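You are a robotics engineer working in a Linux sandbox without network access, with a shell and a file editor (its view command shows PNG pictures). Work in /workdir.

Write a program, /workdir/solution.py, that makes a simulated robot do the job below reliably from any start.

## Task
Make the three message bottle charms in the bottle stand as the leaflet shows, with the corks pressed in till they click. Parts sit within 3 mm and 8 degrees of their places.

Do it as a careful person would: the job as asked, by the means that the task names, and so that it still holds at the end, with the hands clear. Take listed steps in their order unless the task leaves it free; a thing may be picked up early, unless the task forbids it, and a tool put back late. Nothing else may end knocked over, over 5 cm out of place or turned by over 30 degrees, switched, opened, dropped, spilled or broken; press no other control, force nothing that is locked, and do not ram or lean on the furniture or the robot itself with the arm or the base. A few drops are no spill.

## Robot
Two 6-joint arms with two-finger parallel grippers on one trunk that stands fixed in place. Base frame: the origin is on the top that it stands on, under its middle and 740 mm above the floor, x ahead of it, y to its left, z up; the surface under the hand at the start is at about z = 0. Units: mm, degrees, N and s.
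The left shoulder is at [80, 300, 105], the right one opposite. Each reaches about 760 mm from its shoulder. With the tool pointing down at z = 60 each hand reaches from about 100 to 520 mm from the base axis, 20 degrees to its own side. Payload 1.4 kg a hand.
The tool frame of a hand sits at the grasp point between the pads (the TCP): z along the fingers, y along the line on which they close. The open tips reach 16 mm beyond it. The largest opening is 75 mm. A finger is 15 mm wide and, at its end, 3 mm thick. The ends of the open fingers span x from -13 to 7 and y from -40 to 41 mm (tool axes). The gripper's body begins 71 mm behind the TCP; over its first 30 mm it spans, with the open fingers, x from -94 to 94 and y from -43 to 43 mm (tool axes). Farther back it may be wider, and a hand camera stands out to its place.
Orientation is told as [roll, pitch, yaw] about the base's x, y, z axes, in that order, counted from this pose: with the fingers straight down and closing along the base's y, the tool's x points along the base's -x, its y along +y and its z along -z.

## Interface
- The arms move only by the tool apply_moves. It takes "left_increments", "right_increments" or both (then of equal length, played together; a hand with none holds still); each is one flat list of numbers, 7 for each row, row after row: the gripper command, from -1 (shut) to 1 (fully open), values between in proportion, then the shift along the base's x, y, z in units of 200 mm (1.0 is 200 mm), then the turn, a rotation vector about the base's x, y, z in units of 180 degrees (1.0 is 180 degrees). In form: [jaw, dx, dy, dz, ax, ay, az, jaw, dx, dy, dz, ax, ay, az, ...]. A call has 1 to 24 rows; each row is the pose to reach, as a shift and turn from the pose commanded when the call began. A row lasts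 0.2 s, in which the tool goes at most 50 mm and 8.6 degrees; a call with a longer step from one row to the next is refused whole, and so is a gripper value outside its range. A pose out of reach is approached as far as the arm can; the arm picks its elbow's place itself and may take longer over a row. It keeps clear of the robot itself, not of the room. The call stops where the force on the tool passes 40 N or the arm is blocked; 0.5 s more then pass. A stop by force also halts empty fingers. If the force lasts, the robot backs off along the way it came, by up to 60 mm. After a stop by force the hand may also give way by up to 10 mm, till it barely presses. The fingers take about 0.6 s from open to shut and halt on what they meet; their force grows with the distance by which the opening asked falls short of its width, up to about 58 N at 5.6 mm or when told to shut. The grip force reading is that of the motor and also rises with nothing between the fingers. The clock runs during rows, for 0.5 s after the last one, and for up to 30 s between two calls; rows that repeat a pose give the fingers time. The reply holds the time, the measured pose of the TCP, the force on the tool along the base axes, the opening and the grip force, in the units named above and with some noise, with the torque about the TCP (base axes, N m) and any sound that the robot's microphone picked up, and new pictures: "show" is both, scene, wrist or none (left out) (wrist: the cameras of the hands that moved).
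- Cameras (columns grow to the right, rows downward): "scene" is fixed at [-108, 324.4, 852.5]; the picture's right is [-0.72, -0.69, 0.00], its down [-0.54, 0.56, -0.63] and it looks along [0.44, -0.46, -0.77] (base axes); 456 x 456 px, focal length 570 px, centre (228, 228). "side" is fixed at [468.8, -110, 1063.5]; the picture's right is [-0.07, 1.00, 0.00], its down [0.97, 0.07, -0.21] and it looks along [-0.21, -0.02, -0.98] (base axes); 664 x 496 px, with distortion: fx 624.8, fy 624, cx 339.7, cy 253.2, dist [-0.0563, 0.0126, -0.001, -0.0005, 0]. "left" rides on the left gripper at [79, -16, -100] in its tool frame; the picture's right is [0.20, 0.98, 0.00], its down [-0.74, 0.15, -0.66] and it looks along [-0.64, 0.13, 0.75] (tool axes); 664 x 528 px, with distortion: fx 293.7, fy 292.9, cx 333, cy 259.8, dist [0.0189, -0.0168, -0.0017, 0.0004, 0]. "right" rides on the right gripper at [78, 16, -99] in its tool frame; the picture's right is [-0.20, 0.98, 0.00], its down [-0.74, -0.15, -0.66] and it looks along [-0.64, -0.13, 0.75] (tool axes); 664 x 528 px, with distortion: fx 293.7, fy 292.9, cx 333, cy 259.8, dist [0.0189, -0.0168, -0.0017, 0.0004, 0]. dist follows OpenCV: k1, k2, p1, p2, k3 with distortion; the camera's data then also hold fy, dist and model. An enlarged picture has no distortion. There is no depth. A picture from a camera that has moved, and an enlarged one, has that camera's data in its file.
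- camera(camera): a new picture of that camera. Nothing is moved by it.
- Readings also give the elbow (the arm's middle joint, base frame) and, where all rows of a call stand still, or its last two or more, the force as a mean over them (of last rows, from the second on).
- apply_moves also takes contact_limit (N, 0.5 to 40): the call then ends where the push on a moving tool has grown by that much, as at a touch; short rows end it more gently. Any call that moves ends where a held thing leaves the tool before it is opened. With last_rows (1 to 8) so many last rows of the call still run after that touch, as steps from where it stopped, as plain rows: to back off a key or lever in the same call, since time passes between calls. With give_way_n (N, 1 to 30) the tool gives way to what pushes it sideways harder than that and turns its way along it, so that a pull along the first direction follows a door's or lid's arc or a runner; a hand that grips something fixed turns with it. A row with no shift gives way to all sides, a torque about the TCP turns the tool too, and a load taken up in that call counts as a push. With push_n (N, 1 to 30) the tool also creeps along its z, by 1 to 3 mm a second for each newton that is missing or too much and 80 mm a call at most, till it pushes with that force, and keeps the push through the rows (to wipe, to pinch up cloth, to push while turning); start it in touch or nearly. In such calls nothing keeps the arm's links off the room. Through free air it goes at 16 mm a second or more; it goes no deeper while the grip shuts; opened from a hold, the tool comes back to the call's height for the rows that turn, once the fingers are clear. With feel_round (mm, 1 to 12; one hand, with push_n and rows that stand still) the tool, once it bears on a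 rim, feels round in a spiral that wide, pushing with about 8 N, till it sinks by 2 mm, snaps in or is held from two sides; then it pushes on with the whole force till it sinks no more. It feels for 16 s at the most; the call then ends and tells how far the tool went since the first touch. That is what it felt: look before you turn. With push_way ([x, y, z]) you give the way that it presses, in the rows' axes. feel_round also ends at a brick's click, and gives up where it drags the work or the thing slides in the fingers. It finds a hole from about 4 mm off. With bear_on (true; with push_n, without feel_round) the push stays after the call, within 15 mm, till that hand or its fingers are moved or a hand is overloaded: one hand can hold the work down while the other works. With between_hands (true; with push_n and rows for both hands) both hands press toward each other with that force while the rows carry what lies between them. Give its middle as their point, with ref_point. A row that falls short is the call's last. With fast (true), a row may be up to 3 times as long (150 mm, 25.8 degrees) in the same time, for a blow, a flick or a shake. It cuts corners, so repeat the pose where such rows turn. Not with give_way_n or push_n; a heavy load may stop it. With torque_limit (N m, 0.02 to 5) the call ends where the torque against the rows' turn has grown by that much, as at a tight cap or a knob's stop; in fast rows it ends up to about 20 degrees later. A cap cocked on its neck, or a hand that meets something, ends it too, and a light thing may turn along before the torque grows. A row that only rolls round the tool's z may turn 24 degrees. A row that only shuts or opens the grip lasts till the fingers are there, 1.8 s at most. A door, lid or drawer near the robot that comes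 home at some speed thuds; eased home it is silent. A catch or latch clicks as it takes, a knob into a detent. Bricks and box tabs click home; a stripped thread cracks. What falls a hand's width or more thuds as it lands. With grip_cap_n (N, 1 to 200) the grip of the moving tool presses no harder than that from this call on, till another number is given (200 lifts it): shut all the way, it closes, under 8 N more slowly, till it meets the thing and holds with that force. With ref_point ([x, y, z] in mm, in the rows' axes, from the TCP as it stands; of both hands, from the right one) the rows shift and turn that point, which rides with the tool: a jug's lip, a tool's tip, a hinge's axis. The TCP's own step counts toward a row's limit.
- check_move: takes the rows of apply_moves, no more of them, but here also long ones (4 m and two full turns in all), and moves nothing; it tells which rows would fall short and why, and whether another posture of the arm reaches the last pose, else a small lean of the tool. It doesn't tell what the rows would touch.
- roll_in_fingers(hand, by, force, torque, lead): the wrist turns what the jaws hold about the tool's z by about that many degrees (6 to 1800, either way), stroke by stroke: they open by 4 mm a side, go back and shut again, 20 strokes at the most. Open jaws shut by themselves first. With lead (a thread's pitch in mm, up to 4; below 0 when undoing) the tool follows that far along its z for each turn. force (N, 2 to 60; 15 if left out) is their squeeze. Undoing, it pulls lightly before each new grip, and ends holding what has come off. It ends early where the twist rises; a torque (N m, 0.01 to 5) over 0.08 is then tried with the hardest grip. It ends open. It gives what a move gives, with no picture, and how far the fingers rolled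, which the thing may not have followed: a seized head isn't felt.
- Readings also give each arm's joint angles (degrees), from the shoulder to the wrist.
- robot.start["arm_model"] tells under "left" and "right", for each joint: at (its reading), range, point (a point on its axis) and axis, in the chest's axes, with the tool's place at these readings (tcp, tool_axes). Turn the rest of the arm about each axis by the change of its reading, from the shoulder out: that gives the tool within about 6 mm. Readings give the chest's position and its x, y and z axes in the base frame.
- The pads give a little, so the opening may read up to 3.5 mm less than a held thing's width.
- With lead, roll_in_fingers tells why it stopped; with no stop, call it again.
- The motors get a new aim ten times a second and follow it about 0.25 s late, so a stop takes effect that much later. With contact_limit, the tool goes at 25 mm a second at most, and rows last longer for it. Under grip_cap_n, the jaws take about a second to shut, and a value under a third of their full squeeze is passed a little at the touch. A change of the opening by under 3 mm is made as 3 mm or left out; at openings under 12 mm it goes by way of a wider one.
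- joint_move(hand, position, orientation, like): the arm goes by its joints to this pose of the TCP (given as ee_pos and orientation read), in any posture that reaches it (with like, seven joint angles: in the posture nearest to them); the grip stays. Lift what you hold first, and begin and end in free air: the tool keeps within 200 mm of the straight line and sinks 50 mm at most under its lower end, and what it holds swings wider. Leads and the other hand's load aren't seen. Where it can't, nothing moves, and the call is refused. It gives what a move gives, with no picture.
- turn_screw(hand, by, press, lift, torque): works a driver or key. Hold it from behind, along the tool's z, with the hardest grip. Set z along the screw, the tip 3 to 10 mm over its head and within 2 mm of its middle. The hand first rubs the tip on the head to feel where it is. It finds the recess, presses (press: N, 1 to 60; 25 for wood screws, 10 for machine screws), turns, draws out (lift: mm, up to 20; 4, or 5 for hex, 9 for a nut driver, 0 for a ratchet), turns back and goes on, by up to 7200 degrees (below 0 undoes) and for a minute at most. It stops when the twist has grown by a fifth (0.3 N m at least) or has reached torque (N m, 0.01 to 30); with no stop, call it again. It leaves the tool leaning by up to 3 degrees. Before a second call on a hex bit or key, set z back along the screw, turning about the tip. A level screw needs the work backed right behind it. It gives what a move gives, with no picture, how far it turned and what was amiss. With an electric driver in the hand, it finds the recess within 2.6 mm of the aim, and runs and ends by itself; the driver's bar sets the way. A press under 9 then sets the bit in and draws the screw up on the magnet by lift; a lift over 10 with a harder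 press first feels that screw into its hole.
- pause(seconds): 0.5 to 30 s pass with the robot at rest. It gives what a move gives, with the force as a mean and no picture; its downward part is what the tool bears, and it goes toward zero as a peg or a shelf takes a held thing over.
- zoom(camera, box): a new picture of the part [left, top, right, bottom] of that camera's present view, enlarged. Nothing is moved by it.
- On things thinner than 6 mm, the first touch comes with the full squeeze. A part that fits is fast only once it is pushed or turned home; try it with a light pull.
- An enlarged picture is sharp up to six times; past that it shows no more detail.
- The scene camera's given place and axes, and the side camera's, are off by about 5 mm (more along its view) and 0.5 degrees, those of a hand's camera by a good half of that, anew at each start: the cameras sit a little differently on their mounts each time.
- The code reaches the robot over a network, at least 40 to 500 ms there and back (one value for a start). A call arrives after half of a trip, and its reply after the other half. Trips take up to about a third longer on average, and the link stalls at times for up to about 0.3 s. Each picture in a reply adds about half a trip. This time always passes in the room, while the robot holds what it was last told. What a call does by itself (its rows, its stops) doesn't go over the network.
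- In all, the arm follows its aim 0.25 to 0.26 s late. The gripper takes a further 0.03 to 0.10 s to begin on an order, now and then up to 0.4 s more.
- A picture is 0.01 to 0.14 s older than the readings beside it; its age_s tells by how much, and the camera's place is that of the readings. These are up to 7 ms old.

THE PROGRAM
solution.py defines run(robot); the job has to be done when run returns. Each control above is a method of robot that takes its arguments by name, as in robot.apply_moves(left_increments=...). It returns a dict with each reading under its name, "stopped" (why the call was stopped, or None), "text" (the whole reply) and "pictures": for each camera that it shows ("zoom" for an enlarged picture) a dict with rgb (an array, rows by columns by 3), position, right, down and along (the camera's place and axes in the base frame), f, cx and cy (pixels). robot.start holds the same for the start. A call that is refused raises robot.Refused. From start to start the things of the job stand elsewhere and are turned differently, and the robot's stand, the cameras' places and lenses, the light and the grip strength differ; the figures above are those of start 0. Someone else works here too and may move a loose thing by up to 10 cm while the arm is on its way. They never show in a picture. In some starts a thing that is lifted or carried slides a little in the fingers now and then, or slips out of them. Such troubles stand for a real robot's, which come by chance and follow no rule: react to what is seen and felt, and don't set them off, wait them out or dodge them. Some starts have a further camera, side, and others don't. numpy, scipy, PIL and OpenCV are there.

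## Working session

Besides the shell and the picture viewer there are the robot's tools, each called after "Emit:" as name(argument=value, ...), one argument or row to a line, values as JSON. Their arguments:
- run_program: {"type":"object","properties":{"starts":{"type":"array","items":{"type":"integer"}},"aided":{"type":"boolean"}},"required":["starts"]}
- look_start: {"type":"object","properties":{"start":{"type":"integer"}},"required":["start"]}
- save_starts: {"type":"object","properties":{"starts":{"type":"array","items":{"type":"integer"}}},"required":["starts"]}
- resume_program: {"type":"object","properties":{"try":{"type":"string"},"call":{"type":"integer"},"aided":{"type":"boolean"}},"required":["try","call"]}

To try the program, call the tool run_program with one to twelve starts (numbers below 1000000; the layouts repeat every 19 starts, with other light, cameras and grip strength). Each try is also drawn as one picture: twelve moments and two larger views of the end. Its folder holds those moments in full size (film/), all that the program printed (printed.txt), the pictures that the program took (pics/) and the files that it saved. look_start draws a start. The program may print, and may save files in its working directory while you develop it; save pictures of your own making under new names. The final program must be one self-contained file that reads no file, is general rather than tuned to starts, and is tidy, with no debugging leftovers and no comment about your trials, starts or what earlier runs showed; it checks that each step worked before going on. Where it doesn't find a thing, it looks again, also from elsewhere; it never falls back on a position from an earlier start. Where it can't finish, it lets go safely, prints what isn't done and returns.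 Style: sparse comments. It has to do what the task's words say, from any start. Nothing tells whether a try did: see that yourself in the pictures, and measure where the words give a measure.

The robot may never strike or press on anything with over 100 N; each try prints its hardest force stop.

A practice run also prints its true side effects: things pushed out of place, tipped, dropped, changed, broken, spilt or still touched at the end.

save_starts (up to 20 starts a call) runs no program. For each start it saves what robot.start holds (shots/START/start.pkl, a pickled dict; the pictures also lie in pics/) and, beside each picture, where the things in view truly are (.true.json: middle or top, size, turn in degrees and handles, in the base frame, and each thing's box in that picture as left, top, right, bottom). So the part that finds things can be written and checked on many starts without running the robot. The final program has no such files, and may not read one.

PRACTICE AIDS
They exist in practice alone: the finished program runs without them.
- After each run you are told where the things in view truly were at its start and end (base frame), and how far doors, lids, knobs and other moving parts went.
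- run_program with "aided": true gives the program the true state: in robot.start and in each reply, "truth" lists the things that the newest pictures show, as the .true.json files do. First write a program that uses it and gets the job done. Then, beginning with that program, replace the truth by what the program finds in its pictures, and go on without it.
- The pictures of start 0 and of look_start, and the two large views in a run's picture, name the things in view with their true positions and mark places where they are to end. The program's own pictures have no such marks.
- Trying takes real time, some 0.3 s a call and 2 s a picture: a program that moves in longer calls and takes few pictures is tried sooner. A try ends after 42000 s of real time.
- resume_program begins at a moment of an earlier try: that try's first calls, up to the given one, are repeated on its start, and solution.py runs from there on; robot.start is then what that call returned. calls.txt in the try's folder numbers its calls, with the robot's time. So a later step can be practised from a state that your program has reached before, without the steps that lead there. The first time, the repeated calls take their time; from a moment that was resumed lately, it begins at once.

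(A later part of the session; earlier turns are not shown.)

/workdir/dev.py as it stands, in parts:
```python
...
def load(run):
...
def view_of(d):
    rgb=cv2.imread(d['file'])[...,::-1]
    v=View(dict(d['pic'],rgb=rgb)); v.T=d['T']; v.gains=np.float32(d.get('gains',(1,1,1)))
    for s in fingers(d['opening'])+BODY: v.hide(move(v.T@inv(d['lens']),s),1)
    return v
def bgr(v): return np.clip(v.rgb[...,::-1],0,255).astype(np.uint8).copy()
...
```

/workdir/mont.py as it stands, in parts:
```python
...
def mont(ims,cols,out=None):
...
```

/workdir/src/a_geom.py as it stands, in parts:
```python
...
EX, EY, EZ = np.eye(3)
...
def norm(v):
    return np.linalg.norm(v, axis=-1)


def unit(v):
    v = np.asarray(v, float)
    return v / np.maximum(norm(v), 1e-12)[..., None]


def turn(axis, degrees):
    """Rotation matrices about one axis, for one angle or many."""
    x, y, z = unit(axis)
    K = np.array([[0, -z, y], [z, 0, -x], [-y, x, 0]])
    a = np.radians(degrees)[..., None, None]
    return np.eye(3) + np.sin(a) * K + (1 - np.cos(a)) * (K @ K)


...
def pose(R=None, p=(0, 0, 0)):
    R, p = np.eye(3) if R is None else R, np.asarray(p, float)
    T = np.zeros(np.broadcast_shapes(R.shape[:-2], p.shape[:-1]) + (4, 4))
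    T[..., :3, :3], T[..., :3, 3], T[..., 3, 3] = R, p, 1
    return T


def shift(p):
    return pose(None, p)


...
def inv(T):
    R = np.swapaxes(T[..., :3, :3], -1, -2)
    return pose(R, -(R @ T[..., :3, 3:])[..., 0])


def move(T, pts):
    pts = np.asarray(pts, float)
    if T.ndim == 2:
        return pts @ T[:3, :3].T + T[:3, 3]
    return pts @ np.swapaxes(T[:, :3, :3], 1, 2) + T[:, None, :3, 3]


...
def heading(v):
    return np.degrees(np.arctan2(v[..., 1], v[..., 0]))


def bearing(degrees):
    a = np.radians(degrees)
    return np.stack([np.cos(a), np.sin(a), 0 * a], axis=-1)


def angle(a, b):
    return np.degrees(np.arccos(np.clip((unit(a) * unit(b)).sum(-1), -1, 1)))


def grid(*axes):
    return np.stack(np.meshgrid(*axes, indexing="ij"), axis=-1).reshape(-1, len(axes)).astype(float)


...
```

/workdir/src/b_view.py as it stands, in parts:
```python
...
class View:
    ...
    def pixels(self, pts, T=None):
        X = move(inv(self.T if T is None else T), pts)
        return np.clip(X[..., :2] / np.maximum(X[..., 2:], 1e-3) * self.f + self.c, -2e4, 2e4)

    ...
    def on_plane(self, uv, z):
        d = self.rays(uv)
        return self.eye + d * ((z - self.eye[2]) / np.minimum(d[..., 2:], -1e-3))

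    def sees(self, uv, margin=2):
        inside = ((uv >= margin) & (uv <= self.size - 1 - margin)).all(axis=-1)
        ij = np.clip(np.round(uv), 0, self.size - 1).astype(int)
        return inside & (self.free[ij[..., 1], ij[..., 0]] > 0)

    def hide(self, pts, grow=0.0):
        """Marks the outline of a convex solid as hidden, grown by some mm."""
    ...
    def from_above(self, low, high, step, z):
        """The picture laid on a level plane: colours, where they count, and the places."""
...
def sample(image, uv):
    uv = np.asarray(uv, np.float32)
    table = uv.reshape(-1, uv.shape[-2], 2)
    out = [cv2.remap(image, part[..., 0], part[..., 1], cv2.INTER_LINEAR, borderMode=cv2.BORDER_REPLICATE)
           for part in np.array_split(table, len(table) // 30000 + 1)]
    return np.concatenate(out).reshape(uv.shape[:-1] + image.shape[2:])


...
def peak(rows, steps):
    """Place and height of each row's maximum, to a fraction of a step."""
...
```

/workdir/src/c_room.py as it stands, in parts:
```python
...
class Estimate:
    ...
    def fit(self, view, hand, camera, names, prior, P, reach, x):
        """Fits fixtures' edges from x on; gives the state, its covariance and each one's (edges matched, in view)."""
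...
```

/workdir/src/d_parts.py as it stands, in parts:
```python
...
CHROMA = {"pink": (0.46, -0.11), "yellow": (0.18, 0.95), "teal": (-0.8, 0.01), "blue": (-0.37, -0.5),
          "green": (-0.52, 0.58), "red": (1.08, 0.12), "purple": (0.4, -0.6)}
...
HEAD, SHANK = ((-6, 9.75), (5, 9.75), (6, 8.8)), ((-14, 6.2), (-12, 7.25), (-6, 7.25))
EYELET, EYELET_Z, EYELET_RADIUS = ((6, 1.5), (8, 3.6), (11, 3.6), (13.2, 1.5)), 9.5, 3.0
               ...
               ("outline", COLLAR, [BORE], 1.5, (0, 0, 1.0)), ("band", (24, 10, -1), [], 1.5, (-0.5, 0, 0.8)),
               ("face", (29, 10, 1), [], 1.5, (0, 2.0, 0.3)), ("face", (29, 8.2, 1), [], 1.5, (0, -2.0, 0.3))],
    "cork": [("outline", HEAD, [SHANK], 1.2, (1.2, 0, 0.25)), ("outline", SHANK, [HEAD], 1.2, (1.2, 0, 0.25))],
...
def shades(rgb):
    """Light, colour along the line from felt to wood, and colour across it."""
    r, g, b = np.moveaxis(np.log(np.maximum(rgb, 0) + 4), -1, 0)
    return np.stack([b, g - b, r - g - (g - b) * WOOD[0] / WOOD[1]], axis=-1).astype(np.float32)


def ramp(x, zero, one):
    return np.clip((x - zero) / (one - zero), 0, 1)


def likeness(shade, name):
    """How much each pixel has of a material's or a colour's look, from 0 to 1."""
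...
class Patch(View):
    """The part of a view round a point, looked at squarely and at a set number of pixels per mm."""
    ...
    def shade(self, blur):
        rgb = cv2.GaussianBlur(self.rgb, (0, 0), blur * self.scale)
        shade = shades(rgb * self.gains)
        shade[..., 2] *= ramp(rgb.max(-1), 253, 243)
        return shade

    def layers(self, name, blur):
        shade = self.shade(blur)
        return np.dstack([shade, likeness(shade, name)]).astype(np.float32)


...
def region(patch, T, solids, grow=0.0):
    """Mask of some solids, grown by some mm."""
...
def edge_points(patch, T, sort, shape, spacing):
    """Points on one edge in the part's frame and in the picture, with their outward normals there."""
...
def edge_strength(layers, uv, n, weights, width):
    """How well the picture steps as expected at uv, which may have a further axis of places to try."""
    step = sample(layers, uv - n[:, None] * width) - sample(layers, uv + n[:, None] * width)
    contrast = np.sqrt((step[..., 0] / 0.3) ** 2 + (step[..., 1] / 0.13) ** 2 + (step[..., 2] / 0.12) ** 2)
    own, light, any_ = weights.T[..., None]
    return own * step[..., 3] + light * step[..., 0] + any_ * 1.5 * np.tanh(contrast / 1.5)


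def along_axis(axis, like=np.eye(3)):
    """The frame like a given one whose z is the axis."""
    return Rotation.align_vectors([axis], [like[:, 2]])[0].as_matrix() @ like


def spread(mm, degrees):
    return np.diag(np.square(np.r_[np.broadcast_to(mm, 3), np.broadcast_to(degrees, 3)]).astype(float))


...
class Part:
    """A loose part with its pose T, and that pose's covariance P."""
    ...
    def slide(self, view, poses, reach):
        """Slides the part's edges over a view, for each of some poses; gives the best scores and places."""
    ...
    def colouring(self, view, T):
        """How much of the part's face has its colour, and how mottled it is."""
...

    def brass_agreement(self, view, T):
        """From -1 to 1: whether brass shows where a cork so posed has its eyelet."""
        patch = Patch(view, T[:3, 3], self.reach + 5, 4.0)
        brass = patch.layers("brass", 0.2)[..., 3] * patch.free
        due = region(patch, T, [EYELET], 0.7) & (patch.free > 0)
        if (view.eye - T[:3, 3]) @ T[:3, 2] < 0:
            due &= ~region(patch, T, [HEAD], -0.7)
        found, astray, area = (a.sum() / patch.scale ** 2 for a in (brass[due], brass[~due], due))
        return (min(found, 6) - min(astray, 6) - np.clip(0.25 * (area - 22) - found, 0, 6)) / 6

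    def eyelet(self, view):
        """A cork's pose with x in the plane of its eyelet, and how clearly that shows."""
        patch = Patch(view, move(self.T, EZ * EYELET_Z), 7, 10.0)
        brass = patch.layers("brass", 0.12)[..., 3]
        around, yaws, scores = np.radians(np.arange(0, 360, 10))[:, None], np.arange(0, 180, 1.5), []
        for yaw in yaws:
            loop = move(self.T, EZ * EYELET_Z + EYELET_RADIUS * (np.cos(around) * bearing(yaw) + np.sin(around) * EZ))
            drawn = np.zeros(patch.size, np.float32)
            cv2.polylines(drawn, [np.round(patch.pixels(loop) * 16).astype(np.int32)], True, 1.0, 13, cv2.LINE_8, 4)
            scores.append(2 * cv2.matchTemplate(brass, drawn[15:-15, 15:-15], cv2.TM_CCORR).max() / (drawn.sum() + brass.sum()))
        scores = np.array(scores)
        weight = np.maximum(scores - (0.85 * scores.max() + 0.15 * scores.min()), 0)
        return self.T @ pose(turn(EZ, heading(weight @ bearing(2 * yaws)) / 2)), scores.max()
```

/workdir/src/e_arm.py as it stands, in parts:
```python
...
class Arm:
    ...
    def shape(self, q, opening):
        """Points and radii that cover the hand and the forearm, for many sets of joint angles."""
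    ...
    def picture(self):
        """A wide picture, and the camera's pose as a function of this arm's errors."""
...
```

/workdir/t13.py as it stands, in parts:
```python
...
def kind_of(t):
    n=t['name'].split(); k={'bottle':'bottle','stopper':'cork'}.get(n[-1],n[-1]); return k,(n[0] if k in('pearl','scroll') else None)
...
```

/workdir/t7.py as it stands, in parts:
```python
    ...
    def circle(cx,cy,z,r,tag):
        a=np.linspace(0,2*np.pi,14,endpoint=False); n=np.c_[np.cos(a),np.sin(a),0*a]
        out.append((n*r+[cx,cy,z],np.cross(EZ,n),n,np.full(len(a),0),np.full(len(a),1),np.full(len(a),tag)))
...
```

View /workdir/v/b.png

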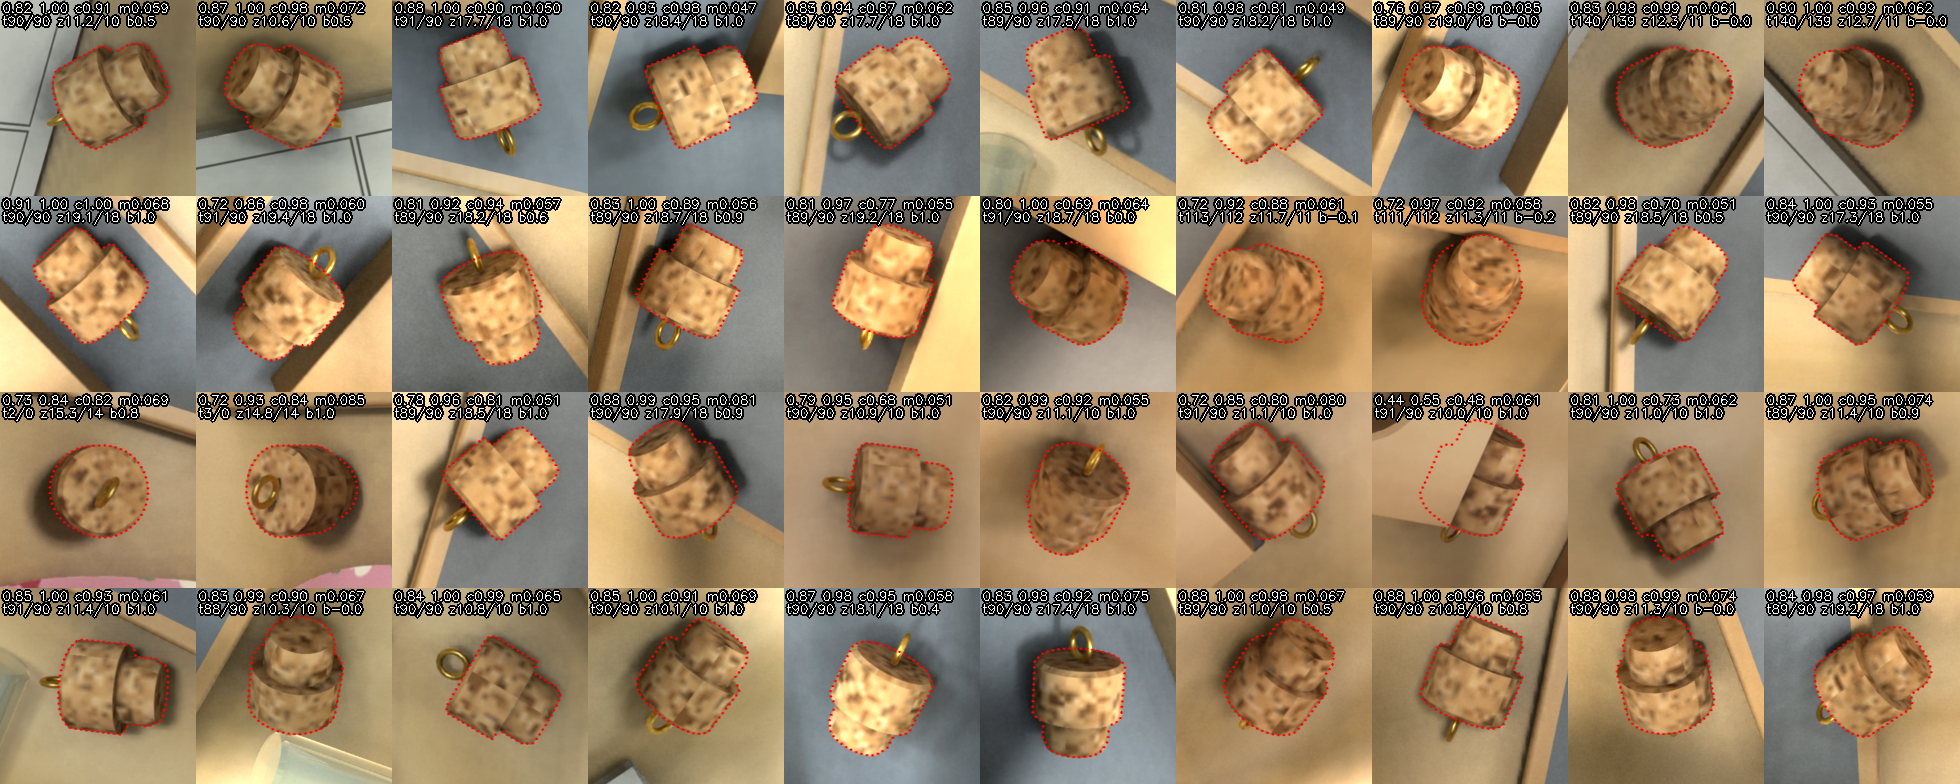

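View /workdir/v/a.png

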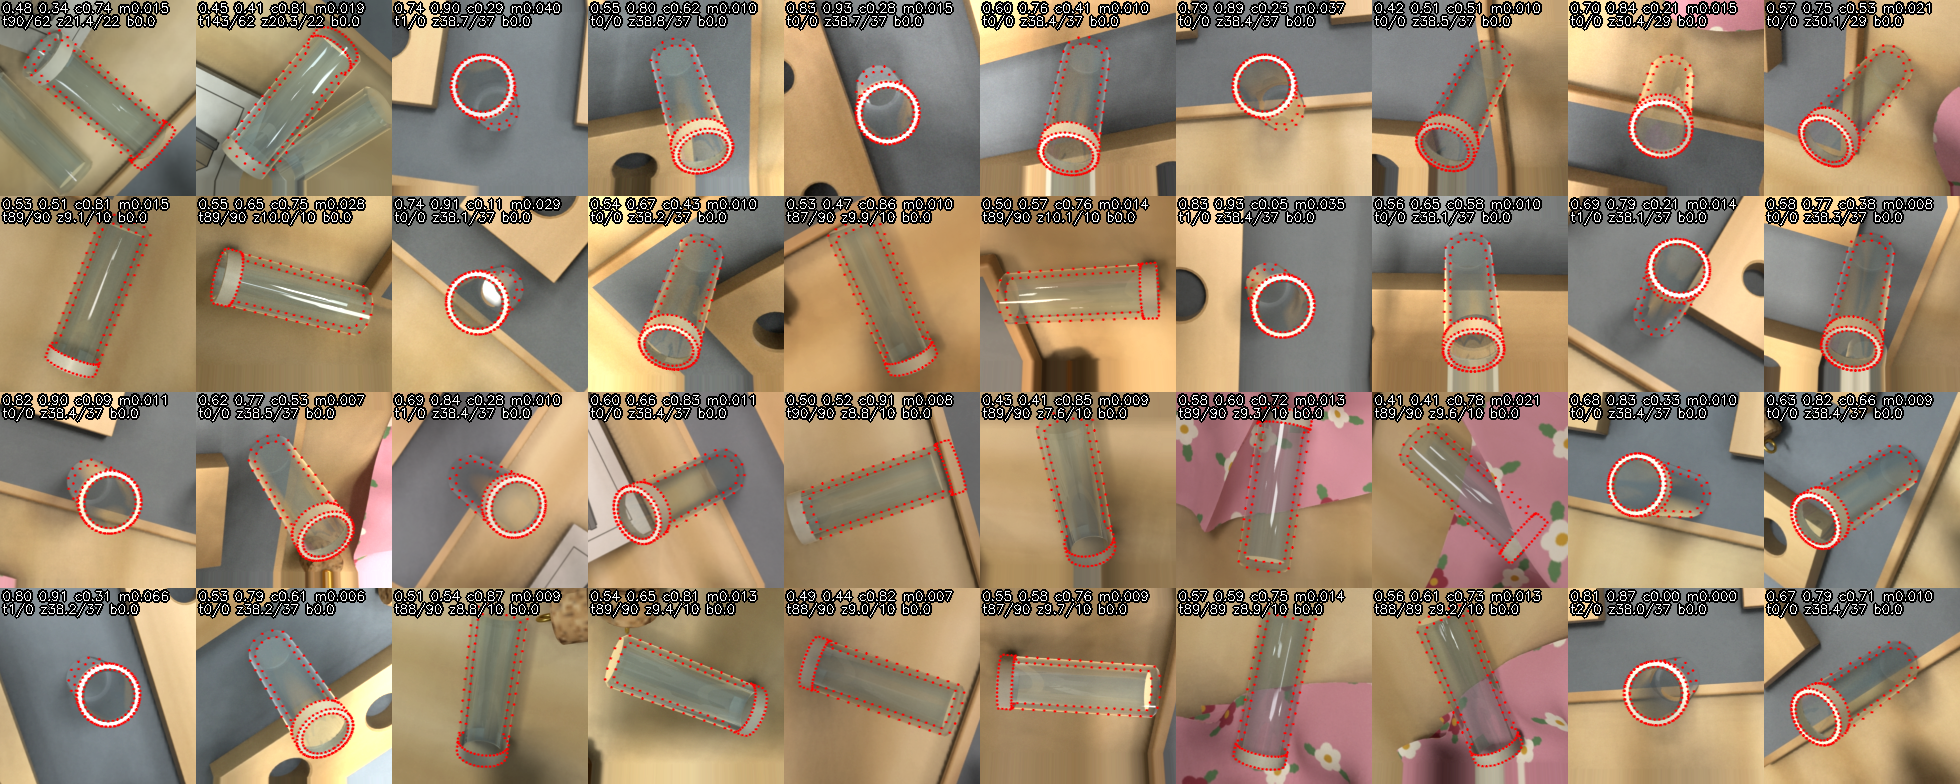

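```bash
cd /workdir && cat > t14.py <<'E'
from t13 import *
runs='009_start29 009_start30 009_start37 009_start26 009_start33 009_start34 008_start13'.split()
res={}
for run in runs:
    for d in load(run):
        if d['tag']=='close':
            k,c=kind_of(d['thing']); t=d['thing']
            if k!='bottle' or t['tilt'] not in(0,89,90): continue
            v=view_of(d); p=move(d['G'],t['centre']); up=t['tilt']==0
            p[2]=(8.45 if p[2]>33 else 0)+29 if up else 10; part=Part(k,c,shift(p))
            poses=[shift(p)] if up else [pose(along_axis(bearing(a)),p) for a in range(0,360,4)]
            sc,pl=part.slide(v,poses,5); i=sc.argmax(); out=[]
            for j in ([i] if up else [i,(i+45)%90]):
                T=pose(poses[j][:3,:3],v.on_plane(v.pixels(pl[j][None]),p[2])[0])
                sh,T,P=part.fit(v,T,spread((2,2,.05),(.1,.1,6)))
                pa=Patch(v,T[:3,3],40,5.); S=pa.shade(.3)
                eye=move(inv(T),v.eye); b=bearing(heading(eye)+np.arange(-60,61,8.))
                uv=pa.pixels(move(T,np.vstack([b*10+EZ*z for z in(25.2,26.5,27.8)]))); s=sample(S,uv)[pa.sees(uv)]
                uv=pa.pixels(move(T,np.vstack([b*10+EZ*z for z in(18,20,22)]))); g=sample(S,uv)[pa.sees(uv)]
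                if len(s) and len(g): out.append(f"{sc[j]:.2f} {sh:.2f} collar {np.median(s,0)} sd {s.std(0)[1:].round(3)} glass {np.median(g,0)}")
                if up:
                    lay=pa.layers('bottle',.15)
                    for r in(10,8.2):
                        own,uv,n=edge_points(pa,T,'face',(29,r,1),1.0); st=np.linspace(-.7,.7,15)
                        e=edge_strength(lay,uv[:,None]+n[:,None]*st[:,None]*5,n,np.tile([0,2 if r==10 else -2,.3],(len(n),1)),1.4)
                        rr,h=peak(e,st); res.setdefault(r,[]).append(np.median(rr[h>.4]))
            if not up or len(res[10])%4==0: print(run[-2:],'up' if up else 'ly',' | '.join(out))
for r in res: print(r,np.mean(res[r]),np.std(res[r]))
E
python3 t14.py
```

```text
30 up 0.62 0.74 collar [4.61 0.19 0.01] sd [0.02 0.01] glass [ 4.16  0.13 -0.  ]
30 up 0.57 0.73 collar [4.66 0.18 0.03] sd [0.01 0.04] glass [4.36 0.14 0.01]
37 ly 0.56 0.55 collar [ 5.13  0.11 -0.  ] sd [0.02 0.  ] glass [ 4.48  0.18 -0.05] | 0.40 0.33 collar [ 4.45  0.23 -0.01] sd [0.05 0.02] glass [ 4.56  0.17 -0.05]
37 ly 0.58 0.65 collar [ 4.65  0.13 -0.02] sd [0.03 0.  ] glass [ 4.37  0.17 -0.04] | 0.47 0.44 collar [ 4.37  0.25 -0.02] sd [0.06 0.02] glass [ 4.43  0.21 -0.04]
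37 ly 0.53 0.48 collar [ 4.68  0.14 -0.02] sd [0.03 0.01] glass [ 4.33  0.14 -0.05] | 0.44 0.38 collar [4.53 0.3  0.05] sd [0.05 0.01] glass [ 4.56  0.19 -0.03]
37 ly 0.50 0.60 collar [ 4.74  0.14 -0.01] sd [0.04 0.01] glass [ 4.61  0.2  -0.05] | 0.46 0.38 collar [4.43 0.27 0.01] sd [0.06 0.03] glass [ 4.48  0.18 -0.02]
26 up 0.55 0.67 collar [4.62 0.24 0.02] sd [0.04 0.  ] glass [ 4.33  0.18 -0.02]
26 up 0.64 0.78 collar [4.49 0.22 0.01] sd [0.03 0.01] glass [ 4.3   0.25 -0.01]
33 ly 0.51 0.42 collar [ 4.77  0.12 -0.01] sd [0.03 0.  ] glass [ 4.43  0.18 -0.05] | 0.50 0.46 collar [4.65 0.28 0.03] sd [0.05 0.01] glass [ 4.5   0.2  -0.03]
33 ly 0.43 0.39 collar [ 4.42  0.17 -0.01] sd [0.04 0.01] glass [ 4.28  0.21 -0.02] | 0.20 0.17 collar [ 4.52  0.23 -0.05] sd [0.02 0.02] glass [ 4.56  0.22 -0.06]
33 ly 0.56 0.68 collar [4.79 0.11 0.02] sd [0.01 0.04] glass [4.59 0.01 0.13] | 0.38 0.37 collar [ 4.38  0.24 -0.01] sd [0.04 0.01] glass [ 4.49  0.17 -0.04]
33 ly 0.41 0.32 collar [ 4.85 -0.06  0.38] sd [0.08 0.18] glass [ 4.73 -0.05  0.35] | 0.33 0.28 collar [ 4.6   0.26 -0.04] sd [0.04 0.01] glass [ 4.56  0.23 -0.05]
34 up 0.66 0.82 collar [4.44 0.23 0.01] sd [0.02 0.01] glass [ 4.42  0.09 -0.02]
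34 ly 0.51 0.45 collar [ 4.29  0.15 -0.01] sd [0.03 0.01] glass [ 4.15  0.18 -0.03] | 0.24 0.13 collar [ 4.44  0.21 -0.06] sd [0.04 0.02] glass [ 4.43  0.22 -0.06]
34 ly 0.54 0.62 collar [ 4.4   0.16 -0.02] sd [0.03 0.01] glass [ 4.19  0.15 -0.04] | 0.40 0.37 collar [ 4.25  0.2  -0.05] sd [0.05 0.02] glass [ 4.23  0.18 -0.05]
13 ly 0.49 0.37 collar [ 4.47  0.15 -0.01] sd [0.03 0.01] glass [ 4.3   0.15 -0.04] | 0.44 0.39 collar [ 4.49  0.25 -0.02] sd [0.02 0.02] glass [ 4.5   0.21 -0.06]
13 ly 0.55 0.56 collar [ 4.26  0.16 -0.01] sd [0.07 0.01] glass [ 4.28  0.17 -0.04] | 0.52 0.41 collar [3.81 0.24 0.02] sd [0.11 0.02] glass [ 4.31  0.21 -0.05]
13 ly 0.59 0.45 collar [4.77 0.13 0.01] sd [0.01 0.03] glass [ 4.55 -0.02  0.28] | 0.39 0.34 collar [ 4.55  0.29 -0.01] sd [0.03 0.01] glass [ 4.51  0.19 -0.05]
13 ly 0.56 0.60 collar [ 4.78  0.13 -0.  ] sd [0.02 0.08] glass [ 4.37 -0.01  0.28] | 0.38 0.34 collar [ 4.45  0.25 -0.04] sd [0.06 0.02] glass [ 4.41  0.25 -0.04]
13 up 0.63 0.79 collar [4.49 0.2  0.01] sd [0.03 0.01] glass [ 4.35  0.07 -0.03]
10 0.07122005396498515 0.03761781800994789
8.2 0.3185508292414257 0.06321073459068484
```

```bash
cd /workdir && python3 - <<'E'
s=open('src/d_parts.py').read()
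s=s.replace('("face", (29, 10, 1), [], 1.5, (0, 2.0, 0.3)), ("face", (29, 8.2, 1)','("face", (29, 10.05, 1), [], 1.5, (0, 2.0, 0.3)), ("face", (29, 8.5, 1)')
a=s.index("    def brass_agreement"); b=s.index("    def eyelet")
s=s[:a]+'''    def marks(self, view, T):
        """From -1 to 1: whether a cork's eyelet or a bottle's collar shows where it should."""
        patch = Patch(view, T[:3, 3], self.reach + 5, 4.0)
        eye = move(inv(T), view.eye)
        if self.kind == "bottle":
            side, shade = 10 * bearing(heading(eye) + np.arange(-60, 61, 8.0)), patch.shade(0.3)
            uv = [patch.pixels(move(T, np.vstack([side + EZ * (z + d) for d in (-1.3, 0, 1.3)]))) for z in (26.5, 20)]
            if min(patch.sees(a).mean() for a in uv) < 0.3:
                return 0.0
            if unit(eye)[2] > 0.8:
                return 1.0
            collar, glass = (np.median(sample(shade, a)[patch.sees(a)], axis=0) for a in uv)
            return ramp(collar[0] - glass[0], -0.1, 0.25) + ramp(abs(collar[1] - 0.13), 0.15, 0.06) - 1
        if self.kind != "cork":
            return 0.0
        brass = patch.layers("brass", 0.2)[..., 3] * patch.free
        due = region(patch, T, [EYELET], 0.7) & (patch.free > 0)
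        if eye[2] < 0:
            due &= ~region(patch, T, [HEAD], -0.7)
        found, astray, area = (a.sum() / patch.scale ** 2 for a in (brass[due], brass[~due], due))
        return (min(found, 6) - min(astray, 6) - np.clip(0.25 * (area - 22) - found, 0, 6)) / 6

    def axes(self, across=None):
        """Directions that the axis may have, within a plane if its normal is given."""
        if self.kind == "pearl":
            return EZ[None]
        level, step = (4, 7) if self.kind == "bottle" else (10, 25)
        rows = [EZ[None], -EZ[None], bearing(np.arange(0, 360, level))]
        for rise in np.radians(np.arange(step, 80, step)):
            ring = bearing(np.linspace(0, 360, int(360 / step * math.cos(rise)), endpoint=False)) * math.cos(rise)
            rows += [ring + EZ * math.sin(rise), ring - EZ * math.sin(rise)]
        axes = np.vstack(rows)
        keep = axes[:, 2] >= (0 if self.kind == "scroll" else -1)
        if across is not None:
            keep[2:] &= np.abs(axes[2:] @ unit(across)) < 0.14
        return axes[keep]

    def locate(self, views, poses, reach, P):
        """The best of some poses, fitted in the last view and then in those before; gives (quality, pose, covariance)."""
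        scores, places = self.slide(views[-1], poses, reach)
        tilts = np.array([abs(T[2, 2]) for T in poses])
        tried, best = [], (-9.0, 0.0, poses[0], P)
        for k in np.argsort(0.03 * ((tilts > 0.01) & (tilts < 0.99)) - scores):
            if len(tried) < 5 and all(angle(poses[k][:3, 2], other) > 22 for other in tried) and scores[k] > 0.5 * scores.max():
                tried.append(poses[k][:3, 2])
                T, after, total, quality = pose(poses[k][:3, :3], places[k]), P, 0.0, None
                for view in views[::-1]:
                    start = T if quality is None else pose(T[:3, :3], self.slide(view, [T], 6)[1][0])
                    share, *fitted = self.fit(view, T, after + spread(0.4, 0.5), start)
                    score = (share + self.slide(view, [fitted[0]], 1)[0][0]) / 2 + 0.1 * self.marks(view, fitted[0])
                    if quality is None or score > 0.35:
                        T, after = fitted
                    quality, total = score if quality is None else quality, total + max(score, 0.3)
                total -= 0.04 * (0.1 < abs(T[2, 2]) < 0.99)
                if total > best[0]:
                    best = (total, quality, T, after)
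        return best[1:]

    def plausible(self, view, T, quality):
        colour, mottle = self.colouring(view, T)
        if self.kind == "bottle":
            return quality > 0.6 or (quality > 0.38 and colour > 0.45)
        if self.kind == "cork":
            return quality > 0.45 and colour > 0.45 and mottle > 0.022
        return quality > 0.45 and colour > 0.55

'''+s[b:]
s+='''

# ---------------------------------------------------------------- spotting parts

def summits(image, least, apart):
    """Row and column of the local maxima, highest first."""
    top = np.argwhere((image >= cv2.dilate(image, np.ones((apart, apart)))) & (image > least))
    return top[np.argsort(-image[tuple(top.T)])][:12]


def cloth_mask(view):
    """Where the floral fabric is in a wide picture."""
    pink = (likeness(shades(view.rgb * view.gains), "pink") > 0.5).astype(np.uint8) * view.free
    count, labels, stats, centres = cv2.connectedComponentsWithStats(pink)
    per_pixel = (view.eye[2] / view.f) ** 2
    mask = np.isin(labels, [k for k in range(1, count) if stats[k, 4] * per_pixel > 700]).astype(np.uint8)
    return cv2.morphologyEx(mask, cv2.MORPH_CLOSE, cv2.getStructuringElement(cv2.MORPH_ELLIPSE, (13, 13)))


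def spot(view, looks):
    """Places in a wide picture that may show a part: (strength, look, point, direction of its length)."""
    low = np.maximum(view.eye[:2] - 420, (90, -860))
    high = np.maximum(np.minimum(view.eye[:2] + 420, (720, 420)), low + 80)
    rgb, valid, pts = view.from_above(low, high, 1.0, 15.0)
    valid &= (norm(pts - view.eye) < 540) & (unit(pts - view.eye)[..., 2] < -0.52)
    shade = shades(rgb * view.gains)
    shade[..., 2] *= ramp(rgb.max(-1), 253, 243)
    cloth = sample(cv2.dilate(cloth_mask(view), np.ones((5, 5))), view.pixels(pts)) > 0
    found = []
    for look in looks:
        own = (likeness(shade, look) * valid).astype(np.float32)
        if look != "bottle":
            own[cloth] = 0
            blob = cv2.GaussianBlur(own, (0, 0), 3.5) - 0.5 * cv2.GaussianBlur(own, (0, 0), 12)
            found += [(blob[i, j], look, pts[i, j], None) for i, j in summits(blob, 0.36 if look == "cork" else 0.17, 17)]
            continue
        own[cloth] = np.minimum(own[cloth], 0.4)
        span = np.arange(-36, 37.0)
        around, yaws, bars = np.dstack([*np.meshgrid(span, span), np.zeros((73, 73))]), np.arange(0, 180, 7.5), []
        for yaw in yaws:
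            x, y, _ = np.abs(np.moveaxis(around @ turn(EZ, yaw), -1, 0))
            bar, beside = (x < 25) & (y < 7), (x < 36) & (y < 15) & ((x > 28) | (y > 10))
            bars.append(cv2.filter2D(own, -1, (bar / bar.sum() - beside / beside.sum()).astype(np.float32)))
        bars = np.array(bars)
        best = bars.max(0)
        found += [(best[i, j], look, pts[i, j], bearing(yaws[bars[:, i, j].argmax()])) for i, j in summits(best, 0.3, 17)]
    if "bottle" in looks:
        rgb, valid, pts = view.from_above(low, high, 1.0, 62.0)
        light = np.log(rgb[..., 2] + 4)

        def at(offset):
            return cv2.warpAffine(light, np.c_[np.eye(2), -offset[:2]], light.shape[::-1], borderMode=cv2.BORDER_REPLICATE)

        ring = sum(np.clip(at(9.3 * d) - np.maximum(at(6.3 * d), at(12.3 * d)), -0.1, 0.2) for d in bearing(np.arange(0, 360, 22.5))) / 3.2
        ring *= valid & (norm(pts - view.eye) < 500) & (unit(pts - view.eye)[..., 2] < -0.6)
        found += [(ring[i, j] + 0.2, "bottle", pts[i, j], EZ) for i, j in summits(ring, 0.2, 17)]
    return sorted(found, key=lambda item: -item[0])
'''
open('src/d_parts.py','w').write(s)
E
cat > t15.py <<'E'
from t13 import *
runs='009_start29 009_start30 009_start37 009_start26 009_start33 009_start34'.split()
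ims=[]
for run in runs:
    V=load(run); things=V[-1]['things']; G=V[-1]['G']; hits={}; false=[]
    for d in V:
        if d['tag']=='survey':
            v=view_of(d); v.hide(move(d['leaflet'],grid([-212,212],[0],[0])[:,None]+np.array([[0,12,24],[0,134,265],[0,193,0]])).reshape(-1,3),2)
            t0=time.time(); F=spot(v,['bottle','cork',*CHROMA]); t0=time.time()-t0; im=bgr(v)
            for s,look,p,dr in F:
                hit=None
                for t in things:
                    k,c=kind_of(t)
                    if (c or k)==look:
                        q=move(G,t['centre'])+(EZ*29 if dr is EZ else 0)
                        e=norm(np.cross(unit(p-v.eye),q-v.eye))
                        if e<15: hit=t; hits.setdefault((look,t['centre'][0]),[]).append(f"{s:.2f}{'r' if dr is EZ else ''}/{e:.0f}")
                if not hit:
                    false.append(f"{look}{'r' if dr is EZ else ''} {s:.2f}"); u=tuple(v.pixels(p[None])[0].astype(int).tolist()); cv2.circle(im,u,12,(0,0,255),2); cv2.putText(im,look,u,0,.6,(255,0,0),2)
            ims.append(cv2.resize(im,None,fx=.5,fy=.5,interpolation=cv2.INTER_AREA))
    print(run,t0,'\n  ','; '.join(f"{(c or k)} {t['centre'][0]:.0f}: {' '.join(hits.get((c or k,t['centre'][0]),['MISS']))}" for t in things for k,c in [kind_of(t)] if (c or k) in ['bottle','cork',*CHROMA]),'\n   false',false)
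mont(ims,6,'v/a.png')
E
python3 t15.py
```

```text
009_start29 0.581486701965332 
   purple 367: 0.58/4 0.66/4; bottle 454: 0.67/11 0.53/1 0.51/7 0.50/5 0.46/15 0.54/8 0.49/6 0.52/7 0.49/8; pink 399: 0.81/0 0.81/1; blue 316: 0.25/5 0.34/5; bottle 471: 0.67/6 0.53/10 0.47/5 0.65/5; yellow 316: 0.72/1 0.74/1; green 447: 0.67/3 0.75/3; bottle 321: 0.62/2 0.38/14 1.20r/0 1.20r/1 1.18r/1 0.33/2; teal 268: 0.70/0 0.66/1; red 309: 0.55/4 0.64/4; cork 465: 0.78/2 0.78/5 0.77/5; cork 419: 0.81/6 0.77/3 0.76/5 0.74/6; cork 263: 0.71/4 0.72/3 
   false ['cork 0.48', 'cork 0.48', 'cork 0.43', 'cork 0.39', 'cork 0.39', 'red 0.33', 'bottle 0.53', 'cork 0.51', 'cork 0.48', 'cork 0.47', 'cork 0.47', 'cork 0.46', 'cork 0.46', 'cork 0.45', 'cork 0.44', 'cork 0.44', 'cork 0.44', 'cork 0.43', 'red 0.37', 'cork 0.70', 'cork 0.61', 'bottle 0.61', 'bottler 0.43', 'cork 0.41', 'bottler 0.41', 'cork 0.40', 'cork 0.40', 'cork 0.38', 'red 0.29', 'cork 0.69', 'cork 0.69', 'cork 0.41', 'cork 0.40', 'cork 0.39', 'cork 0.38', 'bottle 0.34', 'bottler 0.49', 'bottler 0.41', 'cork 0.39', 'bottle 0.34', 'bottle 0.32']
009_start30 0.5820558071136475 
   purple 367: 0.56/4 0.65/4; yellow 305: 0.74/1 0.74/1; bottle 296: 1.16r/1 0.69/5 1.20r/0; pink 444: 0.70/1 0.72/2; blue 410: 0.60/3 0.72/3; bottle 306: 0.61/5 1.20r/1 1.20r/1 1.20r/1; green 450: 0.67/3; bottle 383: 1.20r/1 1.19r/1; teal 338: 0.72/1 0.75/2; red 383: 0.62/4 0.67/3 0.74/4; cork 368: 0.73/9 0.59/14 0.76/2 0.66/4 0.75/2; cork 458: 0.80/3 0.79/3 0.77/4 0.76/3; cork 255: 0.71/4 0.72/5 
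   false ['cork 0.48', 'cork 0.46', 'cork 0.44', 'cork 0.44', 'cork 0.41', 'cork 0.40', 'cork 0.40', 'cork 0.38', 'red 0.32', 'pink 0.18', 'cork 0.51', 'cork 0.48', 'cork 0.46', 'cork 0.45', 'cork 0.44', 'cork 0.43', 'cork 0.43', 'cork 0.42', 'cork 0.41', 'red 0.36', 'pink 0.18', 'cork 0.75', 'cork 0.63', 'cork 0.46', 'cork 0.45', 'cork 0.44', 'cork 0.44', 'bottler 0.41', 'cork 0.40', 'cork 0.36', 'cork 0.67', 'cork 0.65', 'cork 0.57', 'cork 0.56', 'cork 0.53', 'cork 0.47', 'cork 0.44', 'cork 0.41', 'cork 0.39', 'bottler 0.43', 'bottler 0.43']
009_start37 0.5915958881378174 
   purple 317: 0.56/4 0.65/4; bottle 335: 0.55/7 0.55/2 0.61/3; pink 202: 0.77/0; blue 393: 0.51/4 0.50/5 0.63/4; bottle 382: 0.57/0 0.49/2 0.41r/2; yellow 255: 0.76/1; green 375: 0.62/3 0.72/4; bottle 274: 1.18r/1 0.44/4 0.36/14 1.20r/1 1.11r/1 0.48/3 0.42/11; teal 238: 0.65/1; red 319: 0.71/3 0.76/4; cork 235: 0.68/4 0.55/6; cork 205: 0.73/6 0.65/5; cork 359: 0.66/4 0.76/4 0.76/4 0.75/3 
   false ['cork 0.48', 'cork 0.42', 'cork 0.39', 'cork 0.36', 'red 0.36', 'yellow 0.19', 'cork 0.48', 'cork 0.47', 'cork 0.43', 'cork 0.42', 'cork 0.40', 'cork 0.40', 'cork 0.39', 'cork 0.38', 'cork 0.37', 'cork 0.37', 'pink 0.17', 'cork 0.67', 'cork 0.62', 'bottle 0.54', 'bottler 0.46', 'bottler 0.43', 'cork 0.38', 'cork 0.38', 'cork 0.37', 'cork 0.36', 'red 0.25', 'red 0.22', 'cork 0.54', 'cork 0.48', 'cork 0.47', 'bottler 0.41', 'cork 0.36', 'cork 0.36', 'bottler 0.55', 'bottler 0.40']
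009_start26 0.6099724769592285 
   purple 419: 0.58/3 0.62/3; bottle 382: 1.15r/1 0.55/5 0.35/12 0.99r/0 1.20r/1 0.40/3; pink 448: 0.77/2 0.78/2; blue 447: 0.62/4 0.69/3; bottle 348: 0.32/8 0.31/11 1.20r/1 1.20r/2; yellow 355: 0.75/1 0.76/1; green 351: 0.55/4 0.48/4; bottle 405: 0.50/12 0.33/15 0.32/12 0.86r/2 0.43r/12 0.35/7 1.20r/2 1.20r/3 0.32/3; teal 450: 0.43/4 0.66/2 0.70/2; red 302: 0.59/4 0.74/4; cork 472: 0.77/8 0.66/9 0.79/4 0.77/5; cork 468: 0.75/4 0.75/0 0.77/7; cork 482: 0.75/2 0.77/5 0.79/4 
   false ['cork 0.42', 'cork 0.41', 'cork 0.38', 'cork 0.36', 'red 0.31', 'yellow 0.20', 'yellow 0.20', 'pink 0.19', 'cork 0.46', 'cork 0.42', 'cork 0.38', 'cork 0.38', 'cork 0.37', 'red 0.35', 'yellow 0.23', 'yellow 0.22', 'yellow 0.20', 'pink 0.19', 'cork 0.62', 'red 0.50', 'cork 0.43', 'cork 0.41', 'cork 0.41', 'cork 0.40', 'cork 0.39', 'cork 0.39', 'cork 0.38', 'cork 0.38', 'bottle 0.33', 'red 0.21', 'cork 0.67', 'cork 0.66', 'cork 0.65', 'cork 0.64', 'cork 0.52', 'cork 0.51', 'cork 0.47', 'cork 0.47', 'cork 0.46', 'bottler 0.40', 'bottler 0.51', 'cork 0.50', 'bottler 0.41']
009_start33 0.5751166343688965 
   purple 317: 0.53/4 0.62/4; bottle 417: 0.53/10 0.61/4 0.60/3 0.40r/7 0.65/2 0.41r/14; pink 192: 0.73/0; blue 289: 0.51/4 0.65/4; bottle 374: 0.58/3 0.54/10 0.85r/1 0.58/5 0.77r/0 0.57/7 0.42/10 0.62/2; yellow 347: 0.75/1 0.77/1; green 351: 0.66/4; bottle 349: MISS; teal 257: 0.73/1 0.73/1; red 379: 0.70/4 0.73/4; cork 340: 0.77/4 0.76/4 0.76/5 0.78/5; cork 459: 0.79/2 0.74/5; cork 238: 0.61/4 0.78/4 0.72/6 
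   false ['cork 0.47', 'cork 0.40', 'cork 0.39', 'cork 0.39', 'cork 0.37', 'red 0.30', 'pink 0.21', 'yellow 0.18', 'cork 0.57', 'cork 0.55', 'cork 0.53', 'cork 0.48', 'cork 0.44', 'cork 0.44', 'cork 0.44', 'cork 0.41', 'cork 0.40', 'cork 0.40', 'pink 0.18', 'cork 0.53', 'cork 0.52', 'cork 0.47', 'cork 0.47', 'cork 0.42', 'cork 0.41', 'cork 0.40', 'cork 0.39', 'cork 0.36', 'cork 0.71', 'cork 0.63', 'cork 0.51', 'cork 0.41', 'cork 0.36', 'cork 0.40', 'cork 0.37', 'cork 0.36']
009_start34 0.6182918548583984 
   purple 417: 0.53/4 0.62/4; bottle 329: 1.20r/1; pink 398: 0.71/1 0.63/2; blue 394: 0.74/2 0.75/0 0.69/4; bottle 339: 1.20r/1 1.20r/0 1.20r/1 1.20r/1 0.31/2; yellow 372: 0.73/0 0.70/1; green 370: 0.56/4 0.50/5; bottle 518: 0.54/3 0.51/3 0.54/4; teal 454: 0.74/1 0.75/1; red 329: 0.51/5 0.32/5; cork 483: 0.74/5 0.76/7; cork 496: 0.77/3 0.79/4 0.78/5 0.78/8; cork 345: 0.64/6 0.80/2 
   false ['cork 0.52', 'cork 0.48', 'cork 0.48', 'cork 0.47', 'cork 0.41', 'cork 0.38', 'cork 0.37', 'red 0.34', 'pink 0.21', 'cork 0.51', 'cork 0.49', 'cork 0.48', 'cork 0.47', 'cork 0.46', 'cork 0.45', 'cork 0.43', 'cork 0.43', 'cork 0.42', 'cork 0.40', 'cork 0.38', 'red 0.31', 'pink 0.19', 'cork 0.49', 'cork 0.46', 'cork 0.45', 'cork 0.43', 'cork 0.42', 'cork 0.42', 'cork 0.41', 'cork 0.41', 'cork 0.38', 'cork 0.65', 'cork 0.64', 'cork 0.63', 'cork 0.57', 'cork 0.55', 'cork 0.48', 'cork 0.43', 'cork 0.40', 'cork 0.40', 'cork 0.39', 'bottler 0.52', 'bottler 0.40']
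```

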